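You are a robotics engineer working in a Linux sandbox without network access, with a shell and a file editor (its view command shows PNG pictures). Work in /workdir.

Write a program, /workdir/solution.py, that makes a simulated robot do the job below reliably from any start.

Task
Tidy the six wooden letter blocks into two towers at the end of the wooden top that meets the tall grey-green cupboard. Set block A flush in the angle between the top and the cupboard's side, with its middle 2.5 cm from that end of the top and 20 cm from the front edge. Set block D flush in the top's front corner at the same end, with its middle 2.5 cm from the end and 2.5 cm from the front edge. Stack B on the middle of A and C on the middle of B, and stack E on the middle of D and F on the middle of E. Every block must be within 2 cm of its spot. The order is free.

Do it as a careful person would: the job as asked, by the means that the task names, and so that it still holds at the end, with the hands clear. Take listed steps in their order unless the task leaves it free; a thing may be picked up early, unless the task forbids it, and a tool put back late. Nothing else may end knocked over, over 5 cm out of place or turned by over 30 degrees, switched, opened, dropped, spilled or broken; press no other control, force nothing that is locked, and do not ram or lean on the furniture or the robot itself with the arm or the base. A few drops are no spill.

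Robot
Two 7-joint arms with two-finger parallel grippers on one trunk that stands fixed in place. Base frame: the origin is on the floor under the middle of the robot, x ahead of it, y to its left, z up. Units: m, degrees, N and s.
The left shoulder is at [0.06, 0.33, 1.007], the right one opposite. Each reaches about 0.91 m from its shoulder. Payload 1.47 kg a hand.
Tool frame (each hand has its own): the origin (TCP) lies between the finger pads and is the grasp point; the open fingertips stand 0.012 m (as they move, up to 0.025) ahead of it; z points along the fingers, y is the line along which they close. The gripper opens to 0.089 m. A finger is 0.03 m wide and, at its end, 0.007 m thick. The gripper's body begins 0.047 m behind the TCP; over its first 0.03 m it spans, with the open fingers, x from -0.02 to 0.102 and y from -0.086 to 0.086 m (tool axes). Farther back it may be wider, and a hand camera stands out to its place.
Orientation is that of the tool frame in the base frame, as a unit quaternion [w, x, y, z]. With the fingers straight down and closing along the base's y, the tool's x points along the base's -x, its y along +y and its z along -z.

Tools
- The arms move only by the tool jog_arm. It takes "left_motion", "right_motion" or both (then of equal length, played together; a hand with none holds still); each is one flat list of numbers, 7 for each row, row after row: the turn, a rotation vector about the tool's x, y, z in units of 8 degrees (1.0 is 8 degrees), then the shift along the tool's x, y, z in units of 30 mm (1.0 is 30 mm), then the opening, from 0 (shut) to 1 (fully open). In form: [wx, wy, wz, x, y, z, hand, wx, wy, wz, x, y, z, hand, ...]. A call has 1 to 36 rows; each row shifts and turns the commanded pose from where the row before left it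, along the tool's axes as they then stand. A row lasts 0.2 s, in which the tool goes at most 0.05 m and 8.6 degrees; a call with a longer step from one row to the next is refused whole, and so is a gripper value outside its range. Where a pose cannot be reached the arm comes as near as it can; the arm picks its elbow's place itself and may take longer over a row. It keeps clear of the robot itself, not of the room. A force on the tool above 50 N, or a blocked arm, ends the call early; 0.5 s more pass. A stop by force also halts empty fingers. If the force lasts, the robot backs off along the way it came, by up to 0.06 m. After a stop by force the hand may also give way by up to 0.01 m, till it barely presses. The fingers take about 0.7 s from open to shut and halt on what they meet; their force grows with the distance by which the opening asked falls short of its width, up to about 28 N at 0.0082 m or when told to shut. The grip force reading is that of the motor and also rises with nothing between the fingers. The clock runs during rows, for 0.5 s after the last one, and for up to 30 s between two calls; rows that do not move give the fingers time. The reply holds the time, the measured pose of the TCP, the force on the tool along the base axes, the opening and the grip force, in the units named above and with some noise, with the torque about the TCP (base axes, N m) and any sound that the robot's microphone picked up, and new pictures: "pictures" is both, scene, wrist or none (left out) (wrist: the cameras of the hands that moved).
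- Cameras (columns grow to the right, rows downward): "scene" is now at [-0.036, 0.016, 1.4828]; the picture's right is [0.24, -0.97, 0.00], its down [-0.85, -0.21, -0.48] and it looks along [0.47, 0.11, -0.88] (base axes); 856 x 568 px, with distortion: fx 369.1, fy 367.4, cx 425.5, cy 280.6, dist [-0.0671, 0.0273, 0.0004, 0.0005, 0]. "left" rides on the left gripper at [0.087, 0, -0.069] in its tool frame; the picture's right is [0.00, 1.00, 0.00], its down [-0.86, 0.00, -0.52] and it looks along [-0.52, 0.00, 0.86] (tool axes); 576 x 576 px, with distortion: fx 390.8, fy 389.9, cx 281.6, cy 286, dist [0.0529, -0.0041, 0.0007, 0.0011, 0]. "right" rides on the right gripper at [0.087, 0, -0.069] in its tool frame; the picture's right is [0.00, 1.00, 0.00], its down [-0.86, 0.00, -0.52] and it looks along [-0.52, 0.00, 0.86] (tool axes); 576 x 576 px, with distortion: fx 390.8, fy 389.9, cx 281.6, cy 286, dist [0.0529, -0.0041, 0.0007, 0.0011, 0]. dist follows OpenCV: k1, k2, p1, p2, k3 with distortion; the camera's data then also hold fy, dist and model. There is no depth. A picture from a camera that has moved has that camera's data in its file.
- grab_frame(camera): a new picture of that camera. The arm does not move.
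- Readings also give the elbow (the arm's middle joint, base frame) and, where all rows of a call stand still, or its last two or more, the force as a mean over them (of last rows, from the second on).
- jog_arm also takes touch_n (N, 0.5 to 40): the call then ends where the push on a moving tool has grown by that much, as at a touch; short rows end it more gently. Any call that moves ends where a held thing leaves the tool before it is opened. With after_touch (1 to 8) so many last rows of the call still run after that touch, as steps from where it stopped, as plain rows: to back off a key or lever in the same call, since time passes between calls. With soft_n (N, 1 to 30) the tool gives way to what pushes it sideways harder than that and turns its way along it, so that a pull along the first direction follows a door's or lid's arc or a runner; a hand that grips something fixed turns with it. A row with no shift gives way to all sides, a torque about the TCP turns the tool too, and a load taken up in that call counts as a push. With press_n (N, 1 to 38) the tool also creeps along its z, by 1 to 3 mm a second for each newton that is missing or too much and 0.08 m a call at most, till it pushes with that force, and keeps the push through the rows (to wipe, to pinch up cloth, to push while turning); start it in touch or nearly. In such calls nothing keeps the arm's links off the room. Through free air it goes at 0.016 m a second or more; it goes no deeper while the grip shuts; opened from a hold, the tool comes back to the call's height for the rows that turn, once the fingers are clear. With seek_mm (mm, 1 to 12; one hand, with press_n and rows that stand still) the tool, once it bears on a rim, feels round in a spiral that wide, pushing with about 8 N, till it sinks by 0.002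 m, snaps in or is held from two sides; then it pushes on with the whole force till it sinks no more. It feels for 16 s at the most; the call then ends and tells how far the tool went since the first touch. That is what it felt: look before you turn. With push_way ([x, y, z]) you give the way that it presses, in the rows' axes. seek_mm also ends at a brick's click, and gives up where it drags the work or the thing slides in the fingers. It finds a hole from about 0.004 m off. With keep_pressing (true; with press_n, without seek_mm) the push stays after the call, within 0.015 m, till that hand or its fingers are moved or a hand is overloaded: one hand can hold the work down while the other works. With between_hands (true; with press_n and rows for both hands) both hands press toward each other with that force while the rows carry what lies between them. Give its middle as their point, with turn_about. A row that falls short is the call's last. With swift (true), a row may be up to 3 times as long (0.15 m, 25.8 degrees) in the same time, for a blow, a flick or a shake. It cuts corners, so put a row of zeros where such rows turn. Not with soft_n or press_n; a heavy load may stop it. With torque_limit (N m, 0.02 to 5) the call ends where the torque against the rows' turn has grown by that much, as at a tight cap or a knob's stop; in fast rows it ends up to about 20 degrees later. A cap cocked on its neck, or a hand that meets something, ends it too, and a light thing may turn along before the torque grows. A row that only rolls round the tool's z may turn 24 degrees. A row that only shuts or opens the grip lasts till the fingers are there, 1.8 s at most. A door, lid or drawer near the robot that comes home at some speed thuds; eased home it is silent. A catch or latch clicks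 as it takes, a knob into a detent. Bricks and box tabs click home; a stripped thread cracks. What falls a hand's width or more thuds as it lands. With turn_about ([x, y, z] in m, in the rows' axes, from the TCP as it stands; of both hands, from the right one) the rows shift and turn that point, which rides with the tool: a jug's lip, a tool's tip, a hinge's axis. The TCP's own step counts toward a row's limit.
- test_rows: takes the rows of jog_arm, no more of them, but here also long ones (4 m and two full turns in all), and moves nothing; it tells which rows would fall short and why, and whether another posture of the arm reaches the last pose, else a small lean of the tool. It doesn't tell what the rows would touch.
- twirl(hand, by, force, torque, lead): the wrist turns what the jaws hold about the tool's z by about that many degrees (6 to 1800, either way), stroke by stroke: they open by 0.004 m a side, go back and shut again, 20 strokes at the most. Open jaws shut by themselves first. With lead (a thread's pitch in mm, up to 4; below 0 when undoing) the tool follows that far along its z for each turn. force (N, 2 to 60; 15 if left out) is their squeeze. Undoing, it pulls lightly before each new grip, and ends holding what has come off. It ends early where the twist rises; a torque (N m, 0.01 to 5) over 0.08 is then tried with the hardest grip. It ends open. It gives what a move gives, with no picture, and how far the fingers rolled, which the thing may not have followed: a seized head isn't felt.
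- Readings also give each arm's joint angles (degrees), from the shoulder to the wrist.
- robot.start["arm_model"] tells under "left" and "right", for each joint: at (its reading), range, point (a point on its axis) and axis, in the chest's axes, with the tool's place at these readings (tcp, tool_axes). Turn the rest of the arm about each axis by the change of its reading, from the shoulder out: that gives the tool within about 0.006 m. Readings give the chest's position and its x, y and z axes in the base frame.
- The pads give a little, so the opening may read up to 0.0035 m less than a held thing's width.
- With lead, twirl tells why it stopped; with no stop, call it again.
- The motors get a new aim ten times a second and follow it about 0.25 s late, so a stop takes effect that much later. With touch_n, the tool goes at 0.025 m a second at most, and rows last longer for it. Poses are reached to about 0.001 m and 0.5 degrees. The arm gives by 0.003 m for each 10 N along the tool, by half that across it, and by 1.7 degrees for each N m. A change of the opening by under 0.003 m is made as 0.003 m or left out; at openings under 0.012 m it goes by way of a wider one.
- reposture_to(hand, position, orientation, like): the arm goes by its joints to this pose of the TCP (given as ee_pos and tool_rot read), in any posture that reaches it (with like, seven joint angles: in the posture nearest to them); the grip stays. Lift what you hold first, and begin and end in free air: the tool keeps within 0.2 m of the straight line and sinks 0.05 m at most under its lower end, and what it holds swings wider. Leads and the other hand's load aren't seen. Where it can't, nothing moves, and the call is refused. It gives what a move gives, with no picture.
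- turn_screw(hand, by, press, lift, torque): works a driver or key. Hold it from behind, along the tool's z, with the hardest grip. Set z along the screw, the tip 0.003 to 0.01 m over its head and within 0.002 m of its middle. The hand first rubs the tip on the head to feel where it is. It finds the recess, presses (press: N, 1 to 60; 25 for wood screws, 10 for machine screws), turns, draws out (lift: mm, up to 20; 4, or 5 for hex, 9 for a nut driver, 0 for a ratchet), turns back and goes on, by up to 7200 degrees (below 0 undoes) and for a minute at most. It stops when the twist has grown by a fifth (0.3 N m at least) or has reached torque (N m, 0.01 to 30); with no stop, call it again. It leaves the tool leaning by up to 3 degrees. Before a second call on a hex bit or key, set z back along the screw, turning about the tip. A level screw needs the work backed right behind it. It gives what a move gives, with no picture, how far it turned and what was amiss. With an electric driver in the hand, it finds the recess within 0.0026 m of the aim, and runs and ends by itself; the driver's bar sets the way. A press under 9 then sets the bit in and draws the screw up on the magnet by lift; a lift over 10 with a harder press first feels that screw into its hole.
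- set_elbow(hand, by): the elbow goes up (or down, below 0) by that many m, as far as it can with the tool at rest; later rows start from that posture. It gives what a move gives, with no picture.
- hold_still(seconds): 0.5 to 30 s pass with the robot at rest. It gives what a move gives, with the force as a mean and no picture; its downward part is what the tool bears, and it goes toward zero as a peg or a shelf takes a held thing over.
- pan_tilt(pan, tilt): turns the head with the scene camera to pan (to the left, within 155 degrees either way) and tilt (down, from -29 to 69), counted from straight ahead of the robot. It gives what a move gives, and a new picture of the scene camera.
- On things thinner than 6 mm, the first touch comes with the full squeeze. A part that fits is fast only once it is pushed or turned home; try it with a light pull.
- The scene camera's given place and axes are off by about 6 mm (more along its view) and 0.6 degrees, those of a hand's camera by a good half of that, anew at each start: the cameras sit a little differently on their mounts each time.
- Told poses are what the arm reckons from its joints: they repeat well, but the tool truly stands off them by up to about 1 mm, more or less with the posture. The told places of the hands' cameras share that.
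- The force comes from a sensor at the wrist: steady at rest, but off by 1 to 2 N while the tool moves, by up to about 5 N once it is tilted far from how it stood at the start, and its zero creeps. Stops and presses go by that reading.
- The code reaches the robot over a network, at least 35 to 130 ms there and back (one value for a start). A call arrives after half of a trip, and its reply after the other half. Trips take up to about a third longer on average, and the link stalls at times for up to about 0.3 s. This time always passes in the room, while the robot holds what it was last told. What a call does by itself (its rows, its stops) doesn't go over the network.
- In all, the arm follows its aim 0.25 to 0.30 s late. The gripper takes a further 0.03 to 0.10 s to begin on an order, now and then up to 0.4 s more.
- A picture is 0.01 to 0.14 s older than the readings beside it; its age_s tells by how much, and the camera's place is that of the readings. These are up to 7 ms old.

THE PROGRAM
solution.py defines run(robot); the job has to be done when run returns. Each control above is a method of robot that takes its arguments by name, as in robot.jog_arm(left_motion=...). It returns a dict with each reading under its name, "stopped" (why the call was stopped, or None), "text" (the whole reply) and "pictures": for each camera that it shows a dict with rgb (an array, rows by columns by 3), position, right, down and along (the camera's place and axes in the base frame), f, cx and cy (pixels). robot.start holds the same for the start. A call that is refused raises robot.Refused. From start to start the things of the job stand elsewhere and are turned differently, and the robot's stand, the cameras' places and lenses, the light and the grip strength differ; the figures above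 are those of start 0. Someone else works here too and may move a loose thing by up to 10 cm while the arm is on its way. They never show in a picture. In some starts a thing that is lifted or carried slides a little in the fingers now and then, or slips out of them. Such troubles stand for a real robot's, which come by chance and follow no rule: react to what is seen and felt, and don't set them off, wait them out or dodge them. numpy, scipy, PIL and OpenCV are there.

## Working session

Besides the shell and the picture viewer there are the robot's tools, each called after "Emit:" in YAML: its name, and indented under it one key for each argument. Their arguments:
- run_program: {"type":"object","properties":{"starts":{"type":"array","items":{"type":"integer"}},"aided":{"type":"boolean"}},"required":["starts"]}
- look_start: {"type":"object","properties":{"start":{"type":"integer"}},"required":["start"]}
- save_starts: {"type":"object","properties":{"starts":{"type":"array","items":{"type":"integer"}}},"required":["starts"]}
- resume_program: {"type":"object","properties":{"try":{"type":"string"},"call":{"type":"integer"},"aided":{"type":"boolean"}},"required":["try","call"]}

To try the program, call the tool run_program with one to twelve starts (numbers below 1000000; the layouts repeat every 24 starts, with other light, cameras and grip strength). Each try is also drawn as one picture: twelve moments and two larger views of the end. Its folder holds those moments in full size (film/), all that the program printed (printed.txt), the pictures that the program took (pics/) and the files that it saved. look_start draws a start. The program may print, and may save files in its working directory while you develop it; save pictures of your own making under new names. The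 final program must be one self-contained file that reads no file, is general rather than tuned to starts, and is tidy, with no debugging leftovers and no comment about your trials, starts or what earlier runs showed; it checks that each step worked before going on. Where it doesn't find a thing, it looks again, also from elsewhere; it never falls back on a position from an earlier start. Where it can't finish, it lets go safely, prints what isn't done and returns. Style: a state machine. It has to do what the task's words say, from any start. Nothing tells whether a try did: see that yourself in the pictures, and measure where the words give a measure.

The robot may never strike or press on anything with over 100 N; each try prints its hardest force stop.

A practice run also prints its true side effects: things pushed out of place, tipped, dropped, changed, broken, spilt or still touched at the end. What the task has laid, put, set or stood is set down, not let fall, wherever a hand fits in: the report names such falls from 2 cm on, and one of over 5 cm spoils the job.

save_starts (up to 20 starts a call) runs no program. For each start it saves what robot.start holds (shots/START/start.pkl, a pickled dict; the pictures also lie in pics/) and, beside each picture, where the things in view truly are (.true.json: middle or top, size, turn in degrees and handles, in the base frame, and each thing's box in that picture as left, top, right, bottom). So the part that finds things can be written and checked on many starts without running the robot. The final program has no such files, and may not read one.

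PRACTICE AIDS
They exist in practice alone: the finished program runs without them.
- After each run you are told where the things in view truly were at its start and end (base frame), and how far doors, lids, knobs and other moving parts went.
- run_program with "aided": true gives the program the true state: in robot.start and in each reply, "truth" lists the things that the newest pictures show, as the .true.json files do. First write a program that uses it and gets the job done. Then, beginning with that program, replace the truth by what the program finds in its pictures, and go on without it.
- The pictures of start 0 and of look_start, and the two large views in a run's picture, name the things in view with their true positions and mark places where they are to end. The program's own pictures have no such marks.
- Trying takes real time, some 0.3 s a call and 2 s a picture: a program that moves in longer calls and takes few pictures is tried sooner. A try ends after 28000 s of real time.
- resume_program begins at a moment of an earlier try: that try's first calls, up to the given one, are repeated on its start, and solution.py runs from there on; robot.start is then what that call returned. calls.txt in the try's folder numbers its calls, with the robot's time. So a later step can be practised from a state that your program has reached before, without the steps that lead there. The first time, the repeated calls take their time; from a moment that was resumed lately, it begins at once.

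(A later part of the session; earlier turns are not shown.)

```bash
cd /workdir; wc -l dev/src/*.py; cat dev/src/00_head.py; cat dev/src/70_job.py
```

```text
  114 dev/src/00_head.py
   71 dev/src/10_view.py
  158 dev/src/20_letters.py
   85 dev/src/30_bare.py
   47 dev/src/40_room.py
  154 dev/src/45_survey.py
  528 dev/src/50_arm.py
   50 dev/src/60_hands.py
  483 dev/src/70_job.py
 1690 total
"""Stack six letter blocks into two towers at the cupboard end of a wooden top.

The robot first measures the top, the cupboard, the blocks and the things around them, and
calibrates its hand cameras on the blocks' letters. A state machine then moves one block at a
time, looking before each grasp, before each set-down and after it. Every move is checked against
a model of the arm and the room. Lengths are in metres and angles in radians, in the base frame.
"""
import itertools
from collections import Counter
from contextlib import suppress
from dataclasses import dataclass, replace
from enum import Enum, auto
from functools import cached_property

import cv2
import numpy as np
from scipy import ndimage
from scipy.optimize import least_squares
from scipy.spatial.transform import Rotation

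HANDS = ("left", "right")
DEG = np.pi / 180
UP = np.array([0.0, 0.0, 1.0])

SIDE = 0.04    # edge of a block
PANEL = 0.030  # edge of the coloured panel that bears the letter

# Each tower from the bottom up, with its middle's distance from the front edge and from the end.
TOWERS = {"ABC": (0.20, 0.025), "DEF": (0.025, 0.025)}
LETTERS = "".join(TOWERS)
SUPPORTS = {upper: lower for tower in TOWERS for lower, upper in zip(tower, tower[1:])}


# ---------------------------------------------------------------------------- geometry

def turn(vector):
    """Rotation matrix of a rotation vector."""
    return cv2.Rodrigues(np.asarray(vector, float))[0]


def turn_of(matrix):
    """Rotation vector of a rotation matrix."""
    return Rotation.from_matrix(matrix).as_rotvec()


def yawed(angle):
    return turn(UP * angle)


def bearing(vector):
    return np.arctan2(vector[1], vector[0])


def wrap(angle, period=2 * np.pi):
    return (angle + period / 2) % period - period / 2


def length(vector):
    return np.linalg.norm(vector, axis=-1)


def first(things):
    """The first of these that is not None, or None."""
    return next(filter(None, things), None)


def lattice(*axes):
    """All combinations of the axes' values, as an array with one more dimension."""
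    return np.stack(np.meshgrid(*axes, indexing="ij"), axis=-1)


def box_distance(points, centre, axes, half):
    """Signed distance of points from a box."""
    excess = np.abs((points - centre) @ axes) - half
    return length(np.maximum(excess, 0)) + np.minimum(excess.max(axis=-1), 0)


@dataclass
class Block:
    centre: np.ndarray
    yaw: float

    @property
    def axes(self):
        return yawed(self.yaw)

    @property
    def top(self):
        return self.centre[2] + SIDE / 2

    @property
    def sides(self):
        """The same block four times, with each of its sides as +x."""
        return [replace(self, yaw=self.yaw + k * np.pi / 2) for k in range(4)]

    def apart(self, other):
        """The level distance between two blocks' middles."""
        return length((self.centre - other.centre)[:2])

    def above(self, other):
        return self.top > other.top + SIDE / 2 and self.apart(other) < SIDE

    def overlaps(self, other):
        return length(self.centre - other.centre) < 0.75 * SIDE

    def facing(self, heading):
        """The same block, with its yaw taken from the side that faces most nearly this way."""
        return Block(self.centre, heading + wrap(self.yaw - heading, np.pi / 2))

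    def differs(self, other):
        return (length(self.centre - other.centre) > 0.006
                or abs(wrap(self.yaw - other.yaw, np.pi / 2)) > 5 * DEG)


# ---------------------------------------------------------------------------- the job

TOLERANCE = 0.008     # a block farther than this from its target is set again
NEIGHBOURLY = 0.12    # blocks this near each other may be in the hand's way
MOVES_PER_BLOCK = 24  # moves begun for one block before it is left
MOST_STEPS = 600      # states passed before the job is given up
LOOK_HEIGHT = 0.17    # least height of a hand over the top while it looks around
PLAY_AREA = (0.17, 0.30, 0.0), 0.33  # middle and reach, on the top, of where blocks are sought
# Points over the top that each hand looks straight down on, for the edges and the other things.
OVERHEAD_VIEWS = {"right": [(0.27, 0.24, SIDE), (0.08, 0.12, 0.0)],
                  "left": [(0.27, 0.38, 2 * SIDE), (0.16, 0.48, 2 * SIDE), (0.08, 0.58, SIDE)]}
SEARCH_PLACES = [(0.12, 0.15, SIDE), (0.15, 0.36, SIDE), (0.28, 0.25, SIDE), (0.15, 0.55, SIDE)]


class State(Enum):
    FIND_TOP = auto()  # the top's height and corner, roughly
    SURVEY = auto()    # cameras, edges, blocks and other things, closely
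    CHOOSE = auto()    # the next block, and how to move it
    APPROACH = auto()  # go above the block and look again
    GRASP = auto()
    CARRY = auto()
    SET_DOWN = auto()
    CHECK = auto()     # see where the block has come to stand
    PUT_AWAY = auto()  # the block in the hand can't go to its target: find it another place
    DROPPED = auto()   # the block has slipped out of the hand
    SEARCH = auto()    # look around for blocks whose place isn't known
    INSPECT = auto()   # see which way up a block lies that may have tumbled
    REVIEW = auto()    # look at the finished towers
    FINISH = auto()    # let go, clear the hands and report
    END = auto()


class Job:
    """The state machine. Each state is the method of that name, which returns the next state."""

    def __init__(self, robot):
        self.robot, self.body = robot, Body(robot)
        self.arms = list(self.body.arms.values())
        self.busy = None        # the arm that is away from its parking place
        self.room = None
        self.overview = None    # the head's picture of the top
        self.blocks = {}        # where the blocks are believed to be
        self.last_seen = {}     # where blocks were before they were lost
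        self.mirages = []       # outlines that proved not to be blocks
        self.settled = set()    # blocks that the hand has set down
        self.tumbled = set()    # blocks that may lie another way up than is known
        self.lying = {}         # for blocks that lie wrongly, the bearing of the side to turn up
        self.left = {}          # blocks that are given up, with the reason
        self.tries = Counter()  # moves begun, by block
        self.move = None
        self.failed = []        # moves that didn't work out
        self.setbacks = 0       # times that the block in the hand couldn't be set down
        self.trouble = None     # why the job as a whole ends early

    def run(self):
        state = State.FIND_TOP
        for step in itertools.count():
            if step == MOST_STEPS:
                state = self.give_up("it takes too many steps")
            try:
                state = getattr(self, state.name.lower())()
            except self.robot.Refused as refusal:
                state = self.give_up(f"a move was refused ({refusal})")
            if state is State.END:
                return

    def give_up(self, trouble):
        self.trouble = trouble
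        return State.FINISH

    # What is known.

    def target(self, letter):
        if letter in SUPPORTS:
            return Block(self.blocks[SUPPORTS[letter]].centre + UP * SIDE, self.room.yaw)
        return Block(self.room.spot(letter), self.room.yaw)

    def ready_for(self, letter):
        return letter not in SUPPORTS or self.in_place(SUPPORTS[letter])

    def in_place(self, letter):
        return (letter in self.blocks and letter in self.settled and self.ready_for(letter)
                and length(self.blocks[letter].centre - self.target(letter).centre) < TOLERANCE)

    def covered(self, block):
        return any(other.above(block) for other in self.blocks.values())

    def forget(self, letter):
        if letter in self.blocks:
            self.last_seen[letter] = self.blocks.pop(letter)

    def planner(self, letter, without=()):
        blocks = {name: block for name, block in self.blocks.items() if name not in without}
        return Planner(self.arms, self.busy, self.room, blocks, letter, self.failed)

    @property
    def legs(self):
        """A planner for the legs of the move that is under way."""
        return Planner(self.arms, self.busy, self.room, self.blocks, self.move.letter, self.failed, slack=0.002)

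    def letters_in(self, view, levels):
        """The blocks whose letters a picture shows: at these levels, or where they are expected."""
        middle, reach = self.room.to_base(PLAY_AREA[0]), PLAY_AREA[1]
        seen = {sighting.letter: sighting.block for level in levels for sighting in
                find_panels(view, self.room.height + SIDE * (level + 1), middle, reach)}
        for letter, block in self.blocks.items():
            sighting = read_panel(view, block.top, block.centre[:2])
            if sighting and sighting.clear and sighting.letter == letter:
                seen[letter] = sighting.block
            elif letter in seen and is_side_of(view, seen[letter], block):
                del seen[letter]
        return seen

    def observe(self, view, focus=None, levels=(0,)):
        """Take in a picture. The block in `focus` is measured anew, others only if they have
        moved. Returns the blocks seen, and those that have moved."""
        seen = self.letters_in(view, levels)
        if focus in self.blocks and focus not in seen:
            block = recognise(view, self.blocks[focus], focus)
            if block and not any(map(block.overlaps, seen.values())):
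                seen[focus] = block
        moved = {letter for letter, block in seen.items()
                 if letter not in self.blocks or block.differs(self.blocks[letter])}
        self.blocks.update({letter: seen[letter] for letter in seen if letter in moved or letter == focus})
        for letter, block in list(self.blocks.items()):
            if letter not in seen and any(block.above(other) or block.overlaps(other)
                                          for other in seen.values()):
                self.forget(letter)
        return set(seen), moved

    def find_bare_block(self, views):
        """A block with no letter on top, on the wooden top or on another block; or None."""
        def possible(centres):
            local = self.room.to_top(centres)
            free = self.room.clutter_distance(local.reshape(-1, 3)).reshape(local.shape[:2]) > 0.01
            for block in [*self.blocks.values(), *self.mirages]:
                free &= length(centres - block.centre) > 0.035
            return free & (local[..., :2].min(axis=-1) > 0)

        areas = [(self.room.to_base(PLAY_AREA[0]) + UP * SIDE / 2, PLAY_AREA[1])]
        areas += [(block.centre + UP * SIDE, SIDE / 2) for block in self.blocks.values()]
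        return first(find_bare_top(views, *area, possible) for area in areas)

    # Getting about with an empty hand.

    def parking_pose(self, arm, height):
        place = np.array([*arm.shoulder[:2] + [0.22, np.copysign(0.12, arm.shoulder[1])], height + 0.22])
        roll = np.clip(arm.roll(arm.pose.position, arm.pose.heading), -145 * DEG, 145 * DEG)
        return Pose(place, bearing(place - arm.shoulder) + roll)

    def pilot(self, arm):
        return Pilot(arm, self.room, self.blocks.values(), self.body.openings[arm.hand])

    def park(self):
        """Take the busy arm out of the other's way and raise its elbow. Returns whether it got there."""
        arm = self.busy
        if arm:
            route = self.pilot(arm).travel(arm.here, self.parking_pose(arm, self.room.height))
            if not (route and self.body.drive(arm, route.poses)):
                return False
            self.body.raise_elbow(arm)
        self.busy = None
        return True

    def engage(self, arm):
        """Make this arm the busy one, if the other can be parked."""
        if arm is self.busy or self.park():
            self.busy = arm
        return arm is self.busy

    def look_at(self, arm, point, roll, lean=-28 * DEG):
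        """A picture of a point, or of as near it as this arm gets with that roll; or None."""
        if not self.engage(arm):
            return None
        pilot = Pilot(arm, self.room, self.blocks.values(), FULL_OPENING)
        heading = bearing(point - arm.shoulder) + roll
        for back in np.arange(0, 0.3, 0.03):
            pose = arm.looking_at(point + back * arm.homeward(point), heading, lean * np.cos(roll), 0.27)
            pose = pose.at_height(max(pose.position[2], self.room.height + LOOK_HEIGHT))
            route = pilot.travel(arm.here, pose)
            if route:
                self.body.drive(arm, route.poses, FULL_OPENING)
                return self.body.view(arm.hand)
        return None

    def look_around(self, arm, point, **how):
        """Pictures of a point from four sides."""
        side = np.copysign(1, arm.roll(arm.pose.position, arm.pose.heading))
        views = (self.look_at(arm, point, side * roll * DEG, **how) for roll in (135, 45, -45, -135))
        return filter(None, views)

    def arms_for(self, point):
        """Both arms, the handier for this point first."""
        return sorted(self.arms, key=lambda arm: length(point - arm.shoulder) - 0.1 * (arm is self.busy))

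    def rise(self, arm, z):
        """Go up to a height: drawn back where the reach needs that, else as far as the arm gets."""
        pilot, straight_up = self.pilot(arm), arm.pose.at_height(max(z, arm.pose.position[2]))
        goal = pilot.above(arm.pose, z - arm.pose.position[2])
        route = goal and pilot.straight(arm.here, goal)
        poses = route.poses if route else list(filter(arm.reaches, between(arm.pose, straight_up)))
        self.body.drive(arm, poses)

    def lower(self, arm, z):
        """Go down slowly until something is touched, to this height at most."""
        self.body.drive(arm, between(arm.pose, arm.pose.at_height(z), step=0.0015), touch_n=2.5)

    def look_again(self, letter):
        """The block's place counts as known only if the busy hand's camera now shows it."""
        seen, _ = self.observe(self.body.view(self.busy.hand), focus=letter)
        if letter not in seen:
            self.forget(letter)
        return State.CHOOSE

    # The states.

    def find_top(self):
        body, pairs, height = self.body, [], None
        views = {arm.hand: body.view(arm.hand, self.robot.start) for arm in self.arms}
        for shift in ([-0.07, 0, 0], [0, 0.05, 0.03], [0.07, 0, 0.03]):
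            for arm in self.arms:
                body.drive(arm, between(arm.pose, arm.pose.shifted(np.array(shift))))
                pairs.append((views[arm.hand], body.view(arm.hand)))
                views[arm.hand] = pairs[-1][1]
            height = find_height(pairs)
            if height:
                break
        else:
            return self.give_up("the wooden top was not found")
        for arm in self.arms:
            body.drive(arm, between(arm.pose, facing_like(self.parking_pose(arm, height), arm.pose)))
            body.raise_elbow(arm)
        for pan, tilt in ((0, 48), (-15, 42), (15, 55)):
            self.overview = body.view_from_head(pan, tilt)
            self.room = find_corner(self.overview, height)
            front = self.room and find_cupboard_front(self.overview, self.room)
            if front is not None:
                self.room.cupboard_front = front
                break
        return State.SURVEY if self.room else self.give_up("the top's corner was not found")

    def survey(self):
        room, views, records = self.room, [], []
        middle, reach = room.to_base(PLAY_AREA[0]), PLAY_AREA[1]
        for offset in ([0, 0, 0], [-0.04, -0.08, 0], [0.04, 0.06, 0]):
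            for arm in self.arms[::-1]:
                new = list(self.look_around(arm, room.to_base(np.add([0.15, 0.33, SIDE], offset))))
                roll = np.copysign(45 * DEG, arm.roll(arm.pose.position, arm.pose.heading))
                new += filter(None, (self.look_at(arm, room.to_base(np.add(place, offset)), roll)
                                     for place in OVERHEAD_VIEWS[arm.hand]))
                records += [(view, sighting) for view in new
                            for sighting in find_panels(view, room.height + SIDE, middle, reach)]
                views += new
            if any(sum(view.camera == hand for view, _ in records) < 8 for hand in HANDS):
                continue
            height, misfit = calibrate(records, {hand: self.body.mounts[hand] for hand in HANDS}, room.height)
            edges = fit_edges(views, Room([*room.corner[:2], height], room.yaw))
            if edges and misfit < 1.5:
                break
        else:
            return self.give_up("the top and the blocks could not be measured")
        edges.cupboard_front = room.cupboard_front + edges.to_top(room.corner)[0]
        self.room = edges
        self.blocks = agreed_blocks(records, height)
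        self.room.gaps = map_clutter([self.overview, *views], self.room, self.blocks.values())
        return State.CHOOSE

    def choose(self):
        wanted = [letter for letter in LETTERS if letter not in self.left]
        if any(letter not in self.blocks for letter in wanted):
            return State.SEARCH
        if self.tumbled & self.blocks.keys():
            return State.INSPECT
        letter = first(name for name in wanted if self.ready_for(name) and not self.in_place(name))
        if letter is None:
            return State.REVIEW
        self.tries[letter] += 1
        if self.tries[letter] > MOVES_PER_BLOCK:
            self.left[letter] = "it could not be brought to its spot"
            return State.CHOOSE
        self.move = self.plan_for(letter)
        if self.move:
            return State.APPROACH
        if self.busy or self.failed:
            self.park()
            self.failed.clear()
        else:
            self.left[letter] = "there is no safe way to move it"
        return State.CHOOSE

    def plan_for(self, letter):
        """The next move for a block: its own, or one that makes room for it."""
        source, target, planner = self.blocks[letter], self.target(letter), self.planner(letter)
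        loose = {name: block for name, block in self.blocks.items()
                 if name != letter and not self.in_place(name)}
        in_the_way = [name for name, block in loose.items()
                      if block.above(source) or block.apart(target) < 1.5 * SIDE]
        if not in_the_way:
            righting = letter in self.lying and self.tries[letter] < MOVES_PER_BLOCK // 2
            move = (righting and planner.plan_righting(source.facing(self.lying[letter]))
                    or planner.plan_toward(source, target))
            if move:
                return move
            near = [name for name, block in loose.items()
                    if min(block.apart(source), block.apart(target)) < NEIGHBOURLY]
            if near and self.planner(letter, without=near).plan_toward(source, target):
                in_the_way = near
        for name in sorted(in_the_way, key=lambda name: loose[name].apart(source)):
            planner = self.planner(name)
            places = [place for place in planner.free_places(loose[name], loose[name])
                      if min(place.apart(source), place.apart(target)) > NEIGHBOURLY + 0.005]
            move = not self.covered(loose[name]) and planner.plan_aside(loose[name], places)
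            if move:
                return move
        return None

    def approach(self):
        move, arm = self.move, self.move.arm
        route = self.engage(arm) and self.legs.to_block(arm, arm.here, move.grip, move.source)
        if not (route and self.body.drive(arm, route.poses, move.grip.opening)):
            self.failed.append(move)
            return State.CHOOSE
        seen, moved = self.observe(self.body.view(arm.hand), focus=move.letter)
        # A block that a search has just found where it was lost is only hidden from here.
        hidden = move.letter in self.last_seen and not self.last_seen[move.letter].differs(move.source)
        if move.letter not in self.blocks or not (move.letter in seen or hidden):
            self.forget(move.letter)
            return State.SEARCH
        if moved:
            return State.CHOOSE
        move.source = self.blocks[move.letter].facing(move.source.yaw)
        return State.GRASP

    def grasp(self):
        move, arm = self.move, self.move.arm
        route = self.legs.onto_block(arm, arm.here, move.grip, move.source)
        if route and self.body.drive(arm, route.poses, touch_n=4):
            self.body.drive(arm, [], 0.0)
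            if arm.holds_block and arm.width < move.grip.width + 0.003:
                self.settled.discard(move.letter)
                self.setbacks = 0
                return State.CARRY
            self.body.drive(arm, [], move.grip.opening)
        self.failed.append(move)
        self.rise(arm, move.source.centre[2] + LOOK_RISE)
        return self.look_again(move.letter)

    def carry(self):
        move, arm = self.move, self.move.arm
        route = self.legs.to_target(arm, arm.here, move.release, move.target)
        arrived = route and self.body.drive(arm, route.poses)
        if not arm.holds_block:
            return State.DROPPED
        return State.SET_DOWN if arrived else State.PUT_AWAY

    def set_down(self):
        move, arm = self.move, self.move.arm
        support = SUPPORTS.get(move.letter) if move.target.top > self.room.height + 1.5 * SIDE else None
        if support:
            self.observe(self.body.view(arm.hand), focus=support)
            if not self.in_place(support):
                return State.PUT_AWAY
            move.target = replace(move.target, centre=self.target(move.letter).centre)
        route = self.legs.onto_target(arm, arm.here, move.release, move.target)
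        if not route:
            return State.PUT_AWAY
        rest = route.end.position[2] - NEARLY_DOWN
        if self.body.drive(arm, route.poses, touch_n=4) and arm.holds_block:
            self.lower(arm, rest - 0.008)
        if not arm.holds_block:
            return State.DROPPED
        if not -0.006 < arm.pose.position[2] - rest < 0.03:
            self.forget(support)
            return State.PUT_AWAY
        self.body.drive(arm, [], move.grip.opening)
        self.blocks[move.letter] = move.target
        self.settled.add(move.letter)
        if self.lying.pop(move.letter, None) is not None and not self.in_place(move.letter):
            self.tumbled.add(move.letter)
        return State.CHECK

    def check(self):
        move, arm = self.move, self.move.arm
        route = self.legs.off_block(arm, arm.here, move.release, move.target)
        if not (route and self.body.drive(arm, route.poses)):
            self.rise(arm, move.target.centre[2] + LOOK_RISE)
        return self.look_again(move.letter)

    def put_away(self):
        move, arm = self.move, self.move.arm
        self.failed.append(replace(move))
        self.setbacks += 1
        place = self.setbacks <= 3 and self.planner(move.letter).place_for_held(move)
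        if place:
            move.target = place
            return State.CARRY
        self.lower(arm, self.room.height)
        return State.DROPPED

    def dropped(self):
        move, arm = self.move, self.move.arm
        self.forget(move.letter)
        self.last_seen[move.letter] = Block(arm.pose.position, 0.0)
        self.tumbled.add(move.letter)
        self.body.drive(arm, [], move.grip.opening)
        self.rise(arm, self.room.height + LOOK_HEIGHT)
        return self.look_again(move.letter)

    def search(self):
        def missing():
            return [letter for letter in LETTERS if letter not in self.blocks and letter not in self.left]

        places = [self.room.to_base([*self.room.to_top(self.last_seen[letter].centre)[:2], SIDE])
                  for letter in missing() if letter in self.last_seen]
        for place in [*places, *self.room.to_base(SEARCH_PLACES)]:
            for arm in self.arms_for(place):
                views = []
                for view in self.look_around(arm, place):
                    self.observe(view, levels=(0, 1, 2))
                    views.append(view)
                    if not missing():
                        return State.CHOOSE
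                bare = self.find_bare_block(views)
                if bare:
                    self.tumbled.add(missing()[0])
                    self.blocks[missing()[0]] = bare
                    return State.INSPECT
        self.left.update({letter: "it was not found" for letter in missing()})
        return State.CHOOSE

    def inspect(self):
        letter = min(self.tumbled & self.blocks.keys())
        self.tumbled.discard(letter)
        self.lying.pop(letter, None)
        middle = self.blocks[letter].centre
        views = list(self.look_around(self.arms_for(middle)[0], middle, lean=0.0))
        on_top = [letter in self.letters_in(view, levels=(0,)) for view in views]
        for view in views:
            self.observe(view)
        if not any(on_top):
            self.forget(letter)
            bare = find_bare_top(views, middle, 0.015)
            if not bare or any(map(bare.overlaps, self.blocks.values())):
                self.mirages.append(self.last_seen[letter])
                return State.CHOOSE
            self.blocks[letter] = bare
        side = side_to_turn_up(views, self.blocks[letter], letter, any(on_top))
        if side is not None:
            self.lying[letter] = side
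        return State.CHOOSE

    def review(self):
        for tower in TOWERS:
            letter = first(filter(self.in_place, tower[::-1]))
            if letter is None:
                continue
            point = self.blocks[letter].centre + UP * SIDE / 2
            arms = sorted(self.arms, key=lambda arm: arm is not self.busy)
            views = itertools.chain.from_iterable(self.look_around(arm, point) for arm in arms)
            if not any(letter in self.observe(view, focus=letter)[0] for view in views):
                self.forget(letter)
            if not self.in_place(letter):
                return State.CHOOSE
        return State.FINISH

    def finish(self):
        with suppress(self.robot.Refused):
            if self.busy and self.busy.holds_block:
                self.lower(self.busy, self.room.height)
                self.body.drive(self.busy, [], self.move.grip.opening)
                self.rise(self.busy, self.room.height + LOOK_HEIGHT)
            self.park()
        undone = [letter for letter in LETTERS if not self.in_place(letter)]
        for letter in undone:
            reason = self.left.get(letter) or self.trouble or "the block under it is not in place"
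            print(f"Not done: block {letter}, because {reason}.")
        if not undone:
            print("Both towers stand.")
        return State.END


def run(robot):
    Job(robot).run()
```

```bash
cd /workdir; cat dev/src/50_arm.py
```

```text
# ---------------------------------------------------------------------------- arms and routes

ROW_SHIFT, ROW_TURN, MAX_ROWS = 0.03, 8 * DEG, 36
FULL_OPENING = 0.089
CLEARANCE = 0.002  # least gap between the padded model of the arm and anything else
LEEWAY = np.array([[0.006], [0.03]])  # the gaps kept while travelling: to the room, to blocks
DETOUR_RISES = np.array([0.0, 0.03, 0.06, 0.1, 0.14])


@dataclass
class Pose:
    """A tool pose with level jaws. The camera's side faces `heading`; the wrist leans that way."""
    position: np.ndarray
    heading: float
    lean: float = 0.0

    @property
    def axes(self):
        return yawed(self.heading) @ turn([0, self.lean, 0]) @ np.diag([1.0, -1.0, -1.0])

    @property
    def facing(self):
        return np.array([np.cos(self.heading), np.sin(self.heading), 0.0])

    def shifted(self, by):
        return replace(self, position=self.position + by)

    def at_height(self, z):
        return self.shifted(UP * (z - self.position[2]))


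def between(start, end, step=ROW_SHIFT):
    """The poses, one for each row, that lead from start to end."""
    shift, spin, tip = end.position - start.position, end.heading - start.heading, end.lean - start.lean
    count = int(np.ceil(max(length(shift) / step, np.hypot(spin, tip) / ROW_TURN) - 1e-6))
    return [Pose(start.position + shift * t, start.heading + spin * t, start.lean + tip * t)
            for t in np.arange(1, count + 1) / max(count, 1)]


def fingertip_reach(opening):
    return np.interp(opening, [0.04, 0.062, FULL_OPENING], [0.0245, 0.021, 0.012])


def hand_spheres(opening):
    """The hand as spheres (x, y, z, radius) in the tool frame; all but the fingers are padded."""
    tip, half = fingertip_reach(opening), opening / 2
    one_side = [(x, half + 0.0035, tip - back, 0.004)
                for x in (-0.012, 0, 0.012) for back in (0.004, 0.012)]
    one_side += [(x, half + 0.007, tip - back, 0.008)
                 for x in (-0.009, 0.009) for back in (0.02, 0.032, 0.044)]
    one_side += [(0, half + 0.008, tip - 0.058, 0.021), (0, half + 0.03, -0.07, 0.018),  # linkage
                 (0.004, 0.028, -0.072, 0.03), (0, 0.014, -0.11, 0.04), (0, 0.014, -0.14, 0.042),
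                 (0, 0.015, -0.17, 0.044), (0, 0, -0.21, 0.048), (0, 0.008, -0.25, 0.05),  # wrist
                 (-0.052, 0.012, -0.089, 0.011), (-0.052, 0.012, -0.116, 0.011),  # box on the back
                 (0.093, 0.006, -0.079, 0.023), (0.06, 0, -0.11, 0.014)]  # camera and its strut
    return np.vstack([one_side, np.array(one_side) * [1, -1, 1, 1]])


# The forearm as spheres: along it from the wrist, along the wrist's bending axis, padded radius.
FOREARM = np.array([(0, 0.022, 0.05), (0, -0.05, 0.052), (-0.04, -0.06, 0.04), (-0.07, -0.054, 0.04),
                    (-0.1, -0.036, 0.042), (-0.14, 0, 0.054), (-0.2, 0, 0.054), (-0.26, 0, 0.06),
                    (-0.34, 0, 0.15)])
# A held block as points on its edges, a little inside so that it may rest on its support.
BLOCK_HULL = lattice(*[np.linspace(-1, 1, 3) * (SIDE / 2 - 0.003)] * 3).reshape(-1, 3)


@dataclass
class Route:
    """A checked chain of poses, and the arm's state at its end."""
    poses: list
    end: Pose
    joints: np.ndarray


class Arm:
    """One arm's kinematics, and where its hand was last reported."""

    def __init__(self, hand, start):
        model = start["arm_model"][hand]
        chest, origin = np.array(start["chest axes"]).T, np.array(start["chest position"])
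        self.hand = hand
        self.reference = np.radians(model["at"])
        self.limits = np.radians(model["range"]).T + [[6 * DEG], [-6 * DEG]]
        self.pivots = np.array(model["point"]) @ chest.T + origin
        self.hinges = np.array(model["axis"]) @ chest.T
        self.hinges /= length(self.hinges)[:, None]
        self.tcp = chest @ model["tcp"] + origin
        self.tool_axes = chest @ np.array(model["tool_axes"]).T
        self.shoulder, elbow, wrist = self.pivots[[0, 3, 4]]
        self.span = length(elbow - self.shoulder) + length(wrist - elbow) - 0.012
        self.wrist_back = (self.tcp - wrist) @ self.tool_axes[:, 2]
        self.wrist_aside = length(np.cross(self.tcp - wrist, self.tool_axes[:, 2]))
        self.read(start)
        picture = start["pictures"][hand]
        self.eye = (picture["position"] - self.pose.position) @ self.axes
        self.gaze = (picture["along"] - 0.2 * picture["down"]) @ self.axes  # clear of the fingers

    def read(self, reply):
        w, *xyz = reply[f"{self.hand}_tool_rot"]
        self.axes = Rotation.from_quat([*xyz, w]).as_matrix()
        self.pose = Pose(np.array(reply[f"{self.hand}_ee_pos"]),
                         heading=np.arctan2(self.axes[0, 1], -self.axes[1, 1]),
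                         lean=np.arctan2(-self.axes[2, 0], -self.axes[2, 2]))
        self.joints = np.radians(reply[f"{self.hand}_joint angles"])
        self.width = reply[f"{self.hand}_grip_width"]

    @property
    def here(self):
        return Route([], self.pose, self.joints)

    @property
    def holds_block(self):
        return SIDE - 0.0045 < self.width < SIDE * np.sqrt(2)

    def chain(self, joints):
        """The TCP, the tool's axes, and each joint's pivot and hinge."""
        axes, origin = np.eye(3), np.zeros(3)
        pivots, hinges = np.empty((7, 3)), np.empty((7, 3))
        for i, angle in enumerate(joints - self.reference):
            pivots[i], hinges[i] = axes @ self.pivots[i] + origin, axes @ self.hinges[i]
            axes = axes @ turn(self.hinges[i] * angle)
            origin = pivots[i] - axes @ self.pivots[i]
        return axes @ self.tcp + origin, axes @ self.tool_axes, pivots, hinges

    def reaches(self, pose, slack=0.0):
        along = pose.axes[:, 2]
        way = pose.position - self.wrist_back * along - self.shoulder
        return np.hypot(way @ along, length(np.cross(way, along)) - self.wrist_aside) < self.span + slack

    def step(self, joints, pose):
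        """The joints at a nearby pose, by the least motion, and the forearm's spheres; or None."""
        goal_axes = pose.axes
        for _ in range(8):
            tcp, axes, pivots, hinges = self.chain(joints)
            error = np.r_[pose.position - tcp, 0.3 * turn_of(goal_axes @ axes.T)]
            if length(error) < 0.001:
                break
            slopes = np.vstack([np.cross(hinges, tcp - pivots).T, 0.3 * hinges.T])
            joints = joints + slopes.T @ np.linalg.solve(slopes @ slopes.T + 1e-5 * np.eye(6), error)
        else:
            return None
        forward = hinges[4] * np.sign(hinges[4] @ (pivots[4] - pivots[3]))
        return joints, pivots[4] + FOREARM[:, :2] @ np.array([forward, hinges[5]])

    def homeward(self, point):
        """The level direction from a point to the shoulder."""
        way = (self.shoulder - point) * [1, 1, 0]
        return way / length(way)

    def roll(self, point, heading):
        """How far the wrist is rolled from the middle of its range, where the camera's side
        faces away from the shoulder."""
        return wrap(heading - bearing(point - self.shoulder))

    def looking_at(self, point, heading, lean, distance):
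        pose = Pose(point, heading, lean)
        return pose.shifted(-pose.axes @ (self.eye + distance * self.gaze / length(self.gaze)))


class Pilot:
    """Finds routes for one arm among given blocks, with a given opening and load. All its margins
    are less by `slack`, so that a move once begun doesn't fail for a hair's breadth."""

    def __init__(self, arm, room, blocks, opening, load=None, slack=0.0):
        self.arm, self.room, self.blocks, self.slack = arm, room, list(blocks), slack
        self.spheres = hand_spheres(opening)
        if load is not None:
            hull = BLOCK_HULL @ (turn([0, load.lean, 0]) @ yawed(load.askew)).T + load.offset
            self.spheres = np.vstack([self.spheres, np.column_stack([hull, np.zeros(len(hull))])])

    def gaps(self, pose):
        """Two rows: each sphere's distance from the room, and from the blocks."""
        centres = self.spheres[:, :3] @ pose.axes.T + pose.position
        to_blocks = np.ones(len(centres))
        for block in self.blocks:
            to_blocks = np.minimum(to_blocks, box_distance(centres, block.centre, block.axes, SIDE / 2))
        return np.array([self.room.distance(centres), to_blocks]) - self.spheres[:, 3] + self.slack

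    def fits(self, pose):
        return self.arm.reaches(pose, self.slack) and self.gaps(pose).min() > CLEARANCE

    def straight(self, before, *stops, leeway=CLEARANCE):
        """The route that follows `before` straight through these stops, or None. A part that
        starts too close to something may move as long as it comes no closer."""
        poses, last = [], before.end
        for stop in stops:
            poses += between(last, stop)
            last = stop
        allowed = np.minimum(self.gaps(before.end) - 0.001,
                             np.clip(self.gaps(last) - 0.001, CLEARANCE, leeway))
        for pose in reversed(poses):
            if not self.arm.reaches(pose, self.slack) or (self.gaps(pose) < allowed).any():
                return None
        joints, forearm = self.arm.step(before.joints, before.end) or (before.joints, None)
        if forearm is None:
            return None
        allowed = np.minimum(self.room.distance(forearm) - FOREARM[:, 2] - 0.001, CLEARANCE) - self.slack
        play = (4 if self.slack else 1) * DEG
        low, high = np.minimum(self.arm.limits[0], joints), np.maximum(self.arm.limits[1], joints)
        for pose in poses:
            joints, forearm = self.arm.step(joints, pose) or (joints, None)
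            if (forearm is None or (joints < low - play).any() or (joints > high + play).any()
                    or (self.room.distance(forearm) - FOREARM[:, 2] < allowed).any()):
                return None
        return Route(poses, last, joints)

    def above(self, pose, rise):
        """A pose this much higher, drawn back toward the shoulder as far as needed; or None."""
        if rise < 0.001:
            return pose
        home = self.arm.homeward(pose.position)
        raised = (pose.shifted(UP * rise + home * back) for back in np.arange(0, rise + 0.03, 0.02))
        return first(filter(self.fits, raised))

    def travel(self, before, goal):
        """A route to the goal that stays as low as it can, turning the wrist whichever way works,
        directly or by way of the top's front edge, where the hand has room to turn."""
        if not self.fits(goal):
            return None
        start = before.end
        short = wrap(goal.heading - start.heading)
        sideways = np.clip(self.room.to_top(self.arm.shoulder)[1], 0.2, 0.42)
        low, high = sorted([start.position[2], goal.position[2]])
        for depth, z in itertools.product((None, 0.07, -0.06), (low, *high + DETOUR_RISES)):
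            for spin in (short, short - np.copysign(2 * np.pi, short)):
                end = replace(goal, heading=start.heading + spin)
                stops = [self.above(pose, z - pose.position[2]) for pose in (start, end)]
                if depth is not None:
                    turning = Pose(self.room.to_base([depth, sideways, 0]), start.heading).at_height(z)
                    stops[1:1] = turning, replace(turning, heading=end.heading)
                route = all(stops) and self.straight(before, *stops, end, leeway=LEEWAY)
                if route:
                    return route
        return None


# ---------------------------------------------------------------------------- planning a move

LEANS = np.array([0, 13, 26, 33, 40, -13, -26, -38]) * DEG
TWISTS = np.array([0, *np.outer(np.arange(4, 33, 4), [1, -1]).ravel()]) * DEG
FINGER_RISE = SIDE + 0.008  # takes the fingers just over the other blocks
CARRY_RISE = SIDE + 0.028   # the same for a held block, which may slide down in the fingers
NEARLY_DOWN = 0.007        # the last stretch above a support, which is made slowly
LOOK_RISE = 0.075


@dataclass(eq=False)
class Grip:
    """How a block sits in the hand: the lean at which it is level, its middle in the tool, and
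    how far it is turned from square to the jaws."""
    lean: float
    offset: np.ndarray
    askew: float = 0.0

    @classmethod
    def leaning(cls, lean, askew=0.0):
        """The deepest grip at this lean that keeps the fingertips off the block's support."""
        lowest = fingertip_reach(SIDE) * np.cos(lean) + 0.016 * abs(np.sin(lean))
        return cls(lean, np.array([0, 0, (lowest + 0.006 - SIDE / 2) / np.cos(lean)]), askew)

    @property
    def width(self):
        return SIDE * (np.cos(self.askew) + abs(np.sin(self.askew)))

    @property
    def opening(self):
        return self.width + (0.012 if self.askew else 0.02)

    def pose(self, block):
        """The tool's pose on a block, with the camera's side toward the block's own x."""
        pose = Pose(block.centre, block.yaw + self.askew, self.lean)
        return pose.shifted(-pose.axes @ self.offset)


GRIPS = [Grip.leaning(lean) for lean in LEANS]
# Only for fetching a block out of a tight place: grips by its upright edges, and low fingertip grips.
FETCHING_GRIPS = [Grip.leaning(lean, askew * DEG) for lean in LEANS for askew in (45, 28, -28)]
FETCHING_GRIPS += [Grip(lean * DEG, np.array([0, 0, depth]), askew * DEG)
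                   for lean, depth in ((40, 0.027), (-38, 0.027), (-50, 0.016), (-50, 0.027), (-58, 0.027), (-66, 0.027))
                   for askew in (0, 14, -14, 28, -28, 45)]
# Pairs of grips that differ by a quarter turn: taking with one and setting with the other tips a block.
TIPPING_GRIPS = [[Grip(lean * DEG, np.array([0, 0, 0.022])) for lean in pair]
                 for pair in ((40, -50), (-50, 40), (33, -57), (-57, 33))]


@dataclass
class Move:
    """One block's way from `source` to `target`. The camera is over their sides at +x."""
    letter: str
    arm: Arm
    grip: Grip
    source: Block
    release: Grip
    target: Block

    def turns(self, block):
        """Where this move leaves a block that stands at its source."""
        return Block(self.target.centre, block.yaw + self.target.yaw - self.source.yaw)

    def like(self, other):
        return ((self.letter, self.arm, self.grip) == (other.letter, other.arm, other.grip)
                and abs(wrap(self.source.yaw - other.source.yaw)) < 20 * DEG
                and not self.source.differs(other.source))


def facing_like(pose, other):
    """The pose with its heading unwound to lie nearest the other's."""
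    return replace(pose, heading=other.heading + wrap(pose.heading - other.heading))


def entries(grasp):
    """The poses from which open fingers go straight to a grasp: from above, or along the fingers."""
    return grasp.shifted(UP * FINGER_RISE), grasp.shifted(-grasp.axes[:, 2] * 0.055)


class Planner:
    """Chooses the arm, the grip and the routes for moving one block among the others."""

    def __init__(self, arms, busy, room, blocks, letter, failed, slack=0.0):
        self.arms, self.busy, self.room, self.slack = arms, busy, room, slack
        self.letter, self.failed = letter, failed
        self.others = [block for name, block in blocks.items() if name != letter]
        self.takings = {}  # the routes onto the block that have been sought

    def empty(self, arm, grip, *also):
        return Pilot(arm, self.room, [*self.others, *also], grip.opening, slack=self.slack)

    def loaded(self, arm, grip):
        return Pilot(arm, self.room, self.others, grip.width, grip, self.slack)

    # The legs of a move. Each continues a route, and gives None where there is no way.

    def to_block(self, arm, before, grip, block):
        """To a place over the block from which the camera sees it and the fingers can go around it."""
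        pilot, grasp = self.empty(arm, grip, block), grip.pose(block)
        for entry in filter(pilot.fits, entries(grasp)):
            lookout = pilot.above(entry, LOOK_RISE - (entry.position - grasp.position)[2])
            route = lookout and pilot.travel(before, lookout)
            if route and self.onto_block(arm, route, grip, block):
                return route
        return None

    def onto_block(self, arm, before, grip, block):
        pilot, grasp = self.empty(arm, grip, block), facing_like(grip.pose(block), before.end)
        return first(pilot.straight(before, entry, grasp) for entry in entries(grasp))

    def lift(self, arm, before, grip):
        """Take the block up to carrying height, first drawing it out from under anything over it."""
        pilot, pose = self.loaded(arm, grip), before.end
        rise = self.room.height + SIDE / 2 + CARRY_RISE - (pose.position + pose.axes @ grip.offset)[2]
        for up, back in ((0.012, 0), (0.008, 0.03), (0.004, 0.03), (0.004, 0.06)):
            out = pose.shifted(UP * up + pose.facing * np.copysign(back, pose.lean))
            lifted = pilot.above(out, rise - up)
            route = lifted and pilot.straight(before, out, lifted)
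            if route:
                return route
        return None

    def to_target(self, arm, before, grip, target):
        """Lift the block, and bring it to where the camera sees the support under it."""
        pilot, pose = self.loaded(arm, grip), grip.pose(target)
        eye = pose.position + pose.axes @ arm.eye - target.centre
        slope = (eye[2] + SIDE / 2) / max(eye @ pose.facing - SIDE / 2, 0.01)
        hover = pilot.above(pose, np.clip(SIDE * slope + 0.004, 0.035, 0.07) if slope < 2 else 0.035)
        lift = hover and self.lift(arm, before, grip)
        carry = lift and pilot.travel(lift, hover)
        return carry and replace(carry, poses=lift.poses + carry.poses)

    def onto_target(self, arm, before, grip, target):
        """To just above the support, with the block level."""
        pose = facing_like(grip.pose(target), before.end)
        return self.loaded(arm, grip).straight(before, pose.shifted(UP * 0.016),
                                               pose.shifted(UP * NEARLY_DOWN))

    def off_block(self, arm, before, grip, block):
        """Take the open fingers off a block, upward or else sideways, to where it can be seen."""
        pilot, pose = self.empty(arm, grip, block), before.end
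        for way in (UP * FINGER_RISE, pose.facing * 0.045 + UP * 0.012):
            lookout = pilot.above(pose.shifted(way), LOOK_RISE - way[2])
            route = lookout and pilot.straight(before, pose.shifted(way), lookout)
            if route:
                return route
        return None

    def rehearse_taking(self, arm, grip, block):
        key = arm, grip, block.yaw, *block.centre
        if key not in self.takings:
            route = self.to_block(arm, arm.here, grip, block)
            route = route and self.onto_block(arm, route, grip, block)
            self.takings[key] = route if route and self.lift(arm, route, grip) else None
        return self.takings[key]

    def rehearse_setting(self, arm, before, grip, target):
        route = self.to_target(arm, before, grip, target)
        route = route and self.onto_target(arm, route, grip, target)
        route = route and self.empty(arm, grip).straight(route, route.end.shifted(-UP * NEARLY_DOWN))
        return route and self.off_block(arm, route, grip, target)

    # The choices, each with a cost.

    def tightness(self, arm, grip, block):
        """A cost for the hand's nearness to other things at a block; None where it doesn't fit."""
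        pilot, pose = self.empty(arm, grip), grip.pose(block)
        if not pilot.fits(pose):
            return None
        centres = pilot.spheres[:, :3] @ pose.axes.T + pose.position
        off_support = centres[:, 2] - pilot.spheres[:, 3] > block.centre[2] - SIDE / 2 + 0.016
        return 200 * max(0.012 - pilot.gaps(pose)[:, off_support].min(), 0)

    def grasps(self, arm, grip, sides):
        costs = [(self.tightness(arm, grip, side), side) for side in sides]
        return [(cost, side) for cost, side in costs if cost is not None]

    def settings(self, arm, grip, target, twists):
        """Ways to set a block on a target: square to it, or twisted where the reach needs that."""
        found = []
        for twist in twists:
            corner_out = SIDE / 2 * (np.cos(twist) + abs(np.sin(twist)))
            off_end = max(corner_out + 0.001 - self.room.to_top(target.centre)[1], 0)
            centre = target.centre + yawed(self.room.yaw) @ [0, off_end, 0]
            for side in Block(centre, target.yaw + twist).sides:
                cost = self.tightness(arm, grip, side)
                if cost is not None:
                    found.append((cost + abs(twist) / DEG, side))
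            if len(found) >= 8:
                break
        return sorted(found, key=lambda choice: choice[0])

    def first_that_works(self, options):
        """Of (cost, Move) pairs, the cheapest Move that can be made all the way; or None."""
        failures = Counter()
        for _, move in sorted(options, key=lambda option: option[0]):
            setting = move.arm, move.release, move.target.yaw, *move.target.centre
            if failures[setting] >= 2 or any(map(move.like, self.failed)):
                continue
            taken = self.rehearse_taking(move.arm, move.grip, move.source)
            if taken:
                if self.rehearse_setting(move.arm, taken, move.release, move.target):
                    return move
                failures[setting] += 1
        return None

    def options(self, arm, grip, grasps, release, settings):
        """A (cost, Move) pair for each of these grasps with each of these settings."""
        beside_cupboard = self.room.to_top(arm.shoulder)[1] < 0
        base = (2 * abs(grip.lean) + (grip.lean < 0) + 2 * bool(grip.askew)
                + (arm is not self.busy) + 0.5 * beside_cupboard)
        for (cost_a, a), (cost_b, b) in itertools.product(grasps, settings):
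            spin = abs(arm.roll(a.centre, a.yaw) - arm.roll(b.centre, b.yaw))
            yield base + cost_a + cost_b + 0.4 * spin, Move(self.letter, arm, grip, a, release, b)

    def can_take(self, source, grips):
        return any(self.rehearse_taking(arm, grip, side) for grip in grips for arm in self.arms
                   for _, side in self.grasps(arm, grip, source.sides))

    def plan(self, source, target, twists=(0.0,), grips=GRIPS, suits=lambda move: True):
        """The cheapest Move from source to target that suits and works, or None."""
        options = []
        for arm, grip in itertools.product(self.arms, grips):
            grasps = self.grasps(arm, grip, source.sides)
            if grasps:
                options += self.options(arm, grip, grasps, grip, self.settings(arm, grip, target, twists))
        return self.first_that_works(option for option in options if suits(option[1]))

    def free_places(self, source, target):
        """Roomy places on the top, clear of the towers, the handiest first."""
        grid = flat_grid(np.arange(0.07, 0.25, 0.03), np.arange(0.13, 0.5, 0.03), SIDE / 2).reshape(-1, 3)
        room_around = self.room.clutter_distance(grid)
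        grid = self.room.to_base(grid)
        for block in self.others:
            room_around = np.minimum(room_around, length((grid - block.centre)[:, :2]) - SIDE / 2)
        cost = (length(grid - source.centre) + 1.5 * length(grid - target.centre)
                - 3 * np.minimum(room_around, 0.1))
        return [Block(grid[i], self.room.yaw) for i in np.argsort(cost) if room_around[i] > 0.05]

    def plan_aside(self, source, places, suits=lambda move: True, goes_on=lambda move: True):
        """A Move to one of these free places, or None."""
        grips = first(grips for grips in (GRIPS, FETCHING_GRIPS) if self.can_take(source, grips)) or []
        for place in places[:6] + places[6::4][:6]:
            for yaw in (0, 22 * DEG, -22 * DEG):
                move = self.plan(source, replace(place, yaw=place.yaw + yaw), grips=grips, suits=suits)
                if move and goes_on(move):
                    return move
        return None

    def plan_toward(self, source, target):
        """A Move to the target, or else to a place from which the block can go on to it; as
        square to the target as the arms' reach allows. Or None."""
        places = self.free_places(source, target)
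        if not self.can_take(source, GRIPS):
            return self.plan_aside(source, places)
        for most in (0, 8, 16, 32):
            twists = TWISTS[np.abs(TWISTS) <= most * DEG + 1e-6]
            if any(self.settings(arm, grip, target, twists) for arm in self.arms for grip in GRIPS):
                move = self.plan(source, target, twists) or self.plan_aside(
                    source, places, goes_on=lambda move: self.plan(move.target, target, twists))
                if move:
                    return move
        return None

    def plan_tipping(self, source):
        """A Move that turns a block's side at +x up, or None."""
        places, options = self.free_places(source, source), []
        for arm, (grip, release) in itertools.product(self.arms, TIPPING_GRIPS):
            grasps = self.grasps(arm, grip, [source.sides[0 if grip.lean > 0 else 2]])
            for place in places[:16:2] if grasps else []:
                settings = self.settings(arm, release, place, [0.0, 45 * DEG])
                options += self.options(arm, grip, grasps, release, settings)
        return self.first_that_works(options)

    def plan_righting(self, source):
        """A Move that turns a block's side at +x up, or else takes it to where that can be done; or None."""
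        return self.plan_tipping(source) or self.plan_aside(
            source, self.free_places(source, source),
            suits=lambda move: np.cos(move.turns(source).yaw - self.room.yaw) < -0.5,
            goes_on=lambda move: self.plan_tipping(move.turns(source)))

    def place_for_held(self, move):
        """A free place on which the block in the hand can be set down, or None."""
        arm, grip = move.arm, move.release
        held = Block(arm.pose.position, arm.pose.heading)
        for place in self.free_places(held, held)[:24:2]:
            settings = [side for _, side in self.settings(arm, grip, place, [0.0, 45 * DEG])]
            for side in sorted(settings, key=lambda side: abs(wrap(side.yaw - held.yaw))):
                if side.apart(move.target) > SIDE and self.rehearse_setting(arm, arm.here, grip, side):
                    return side
        return None
```

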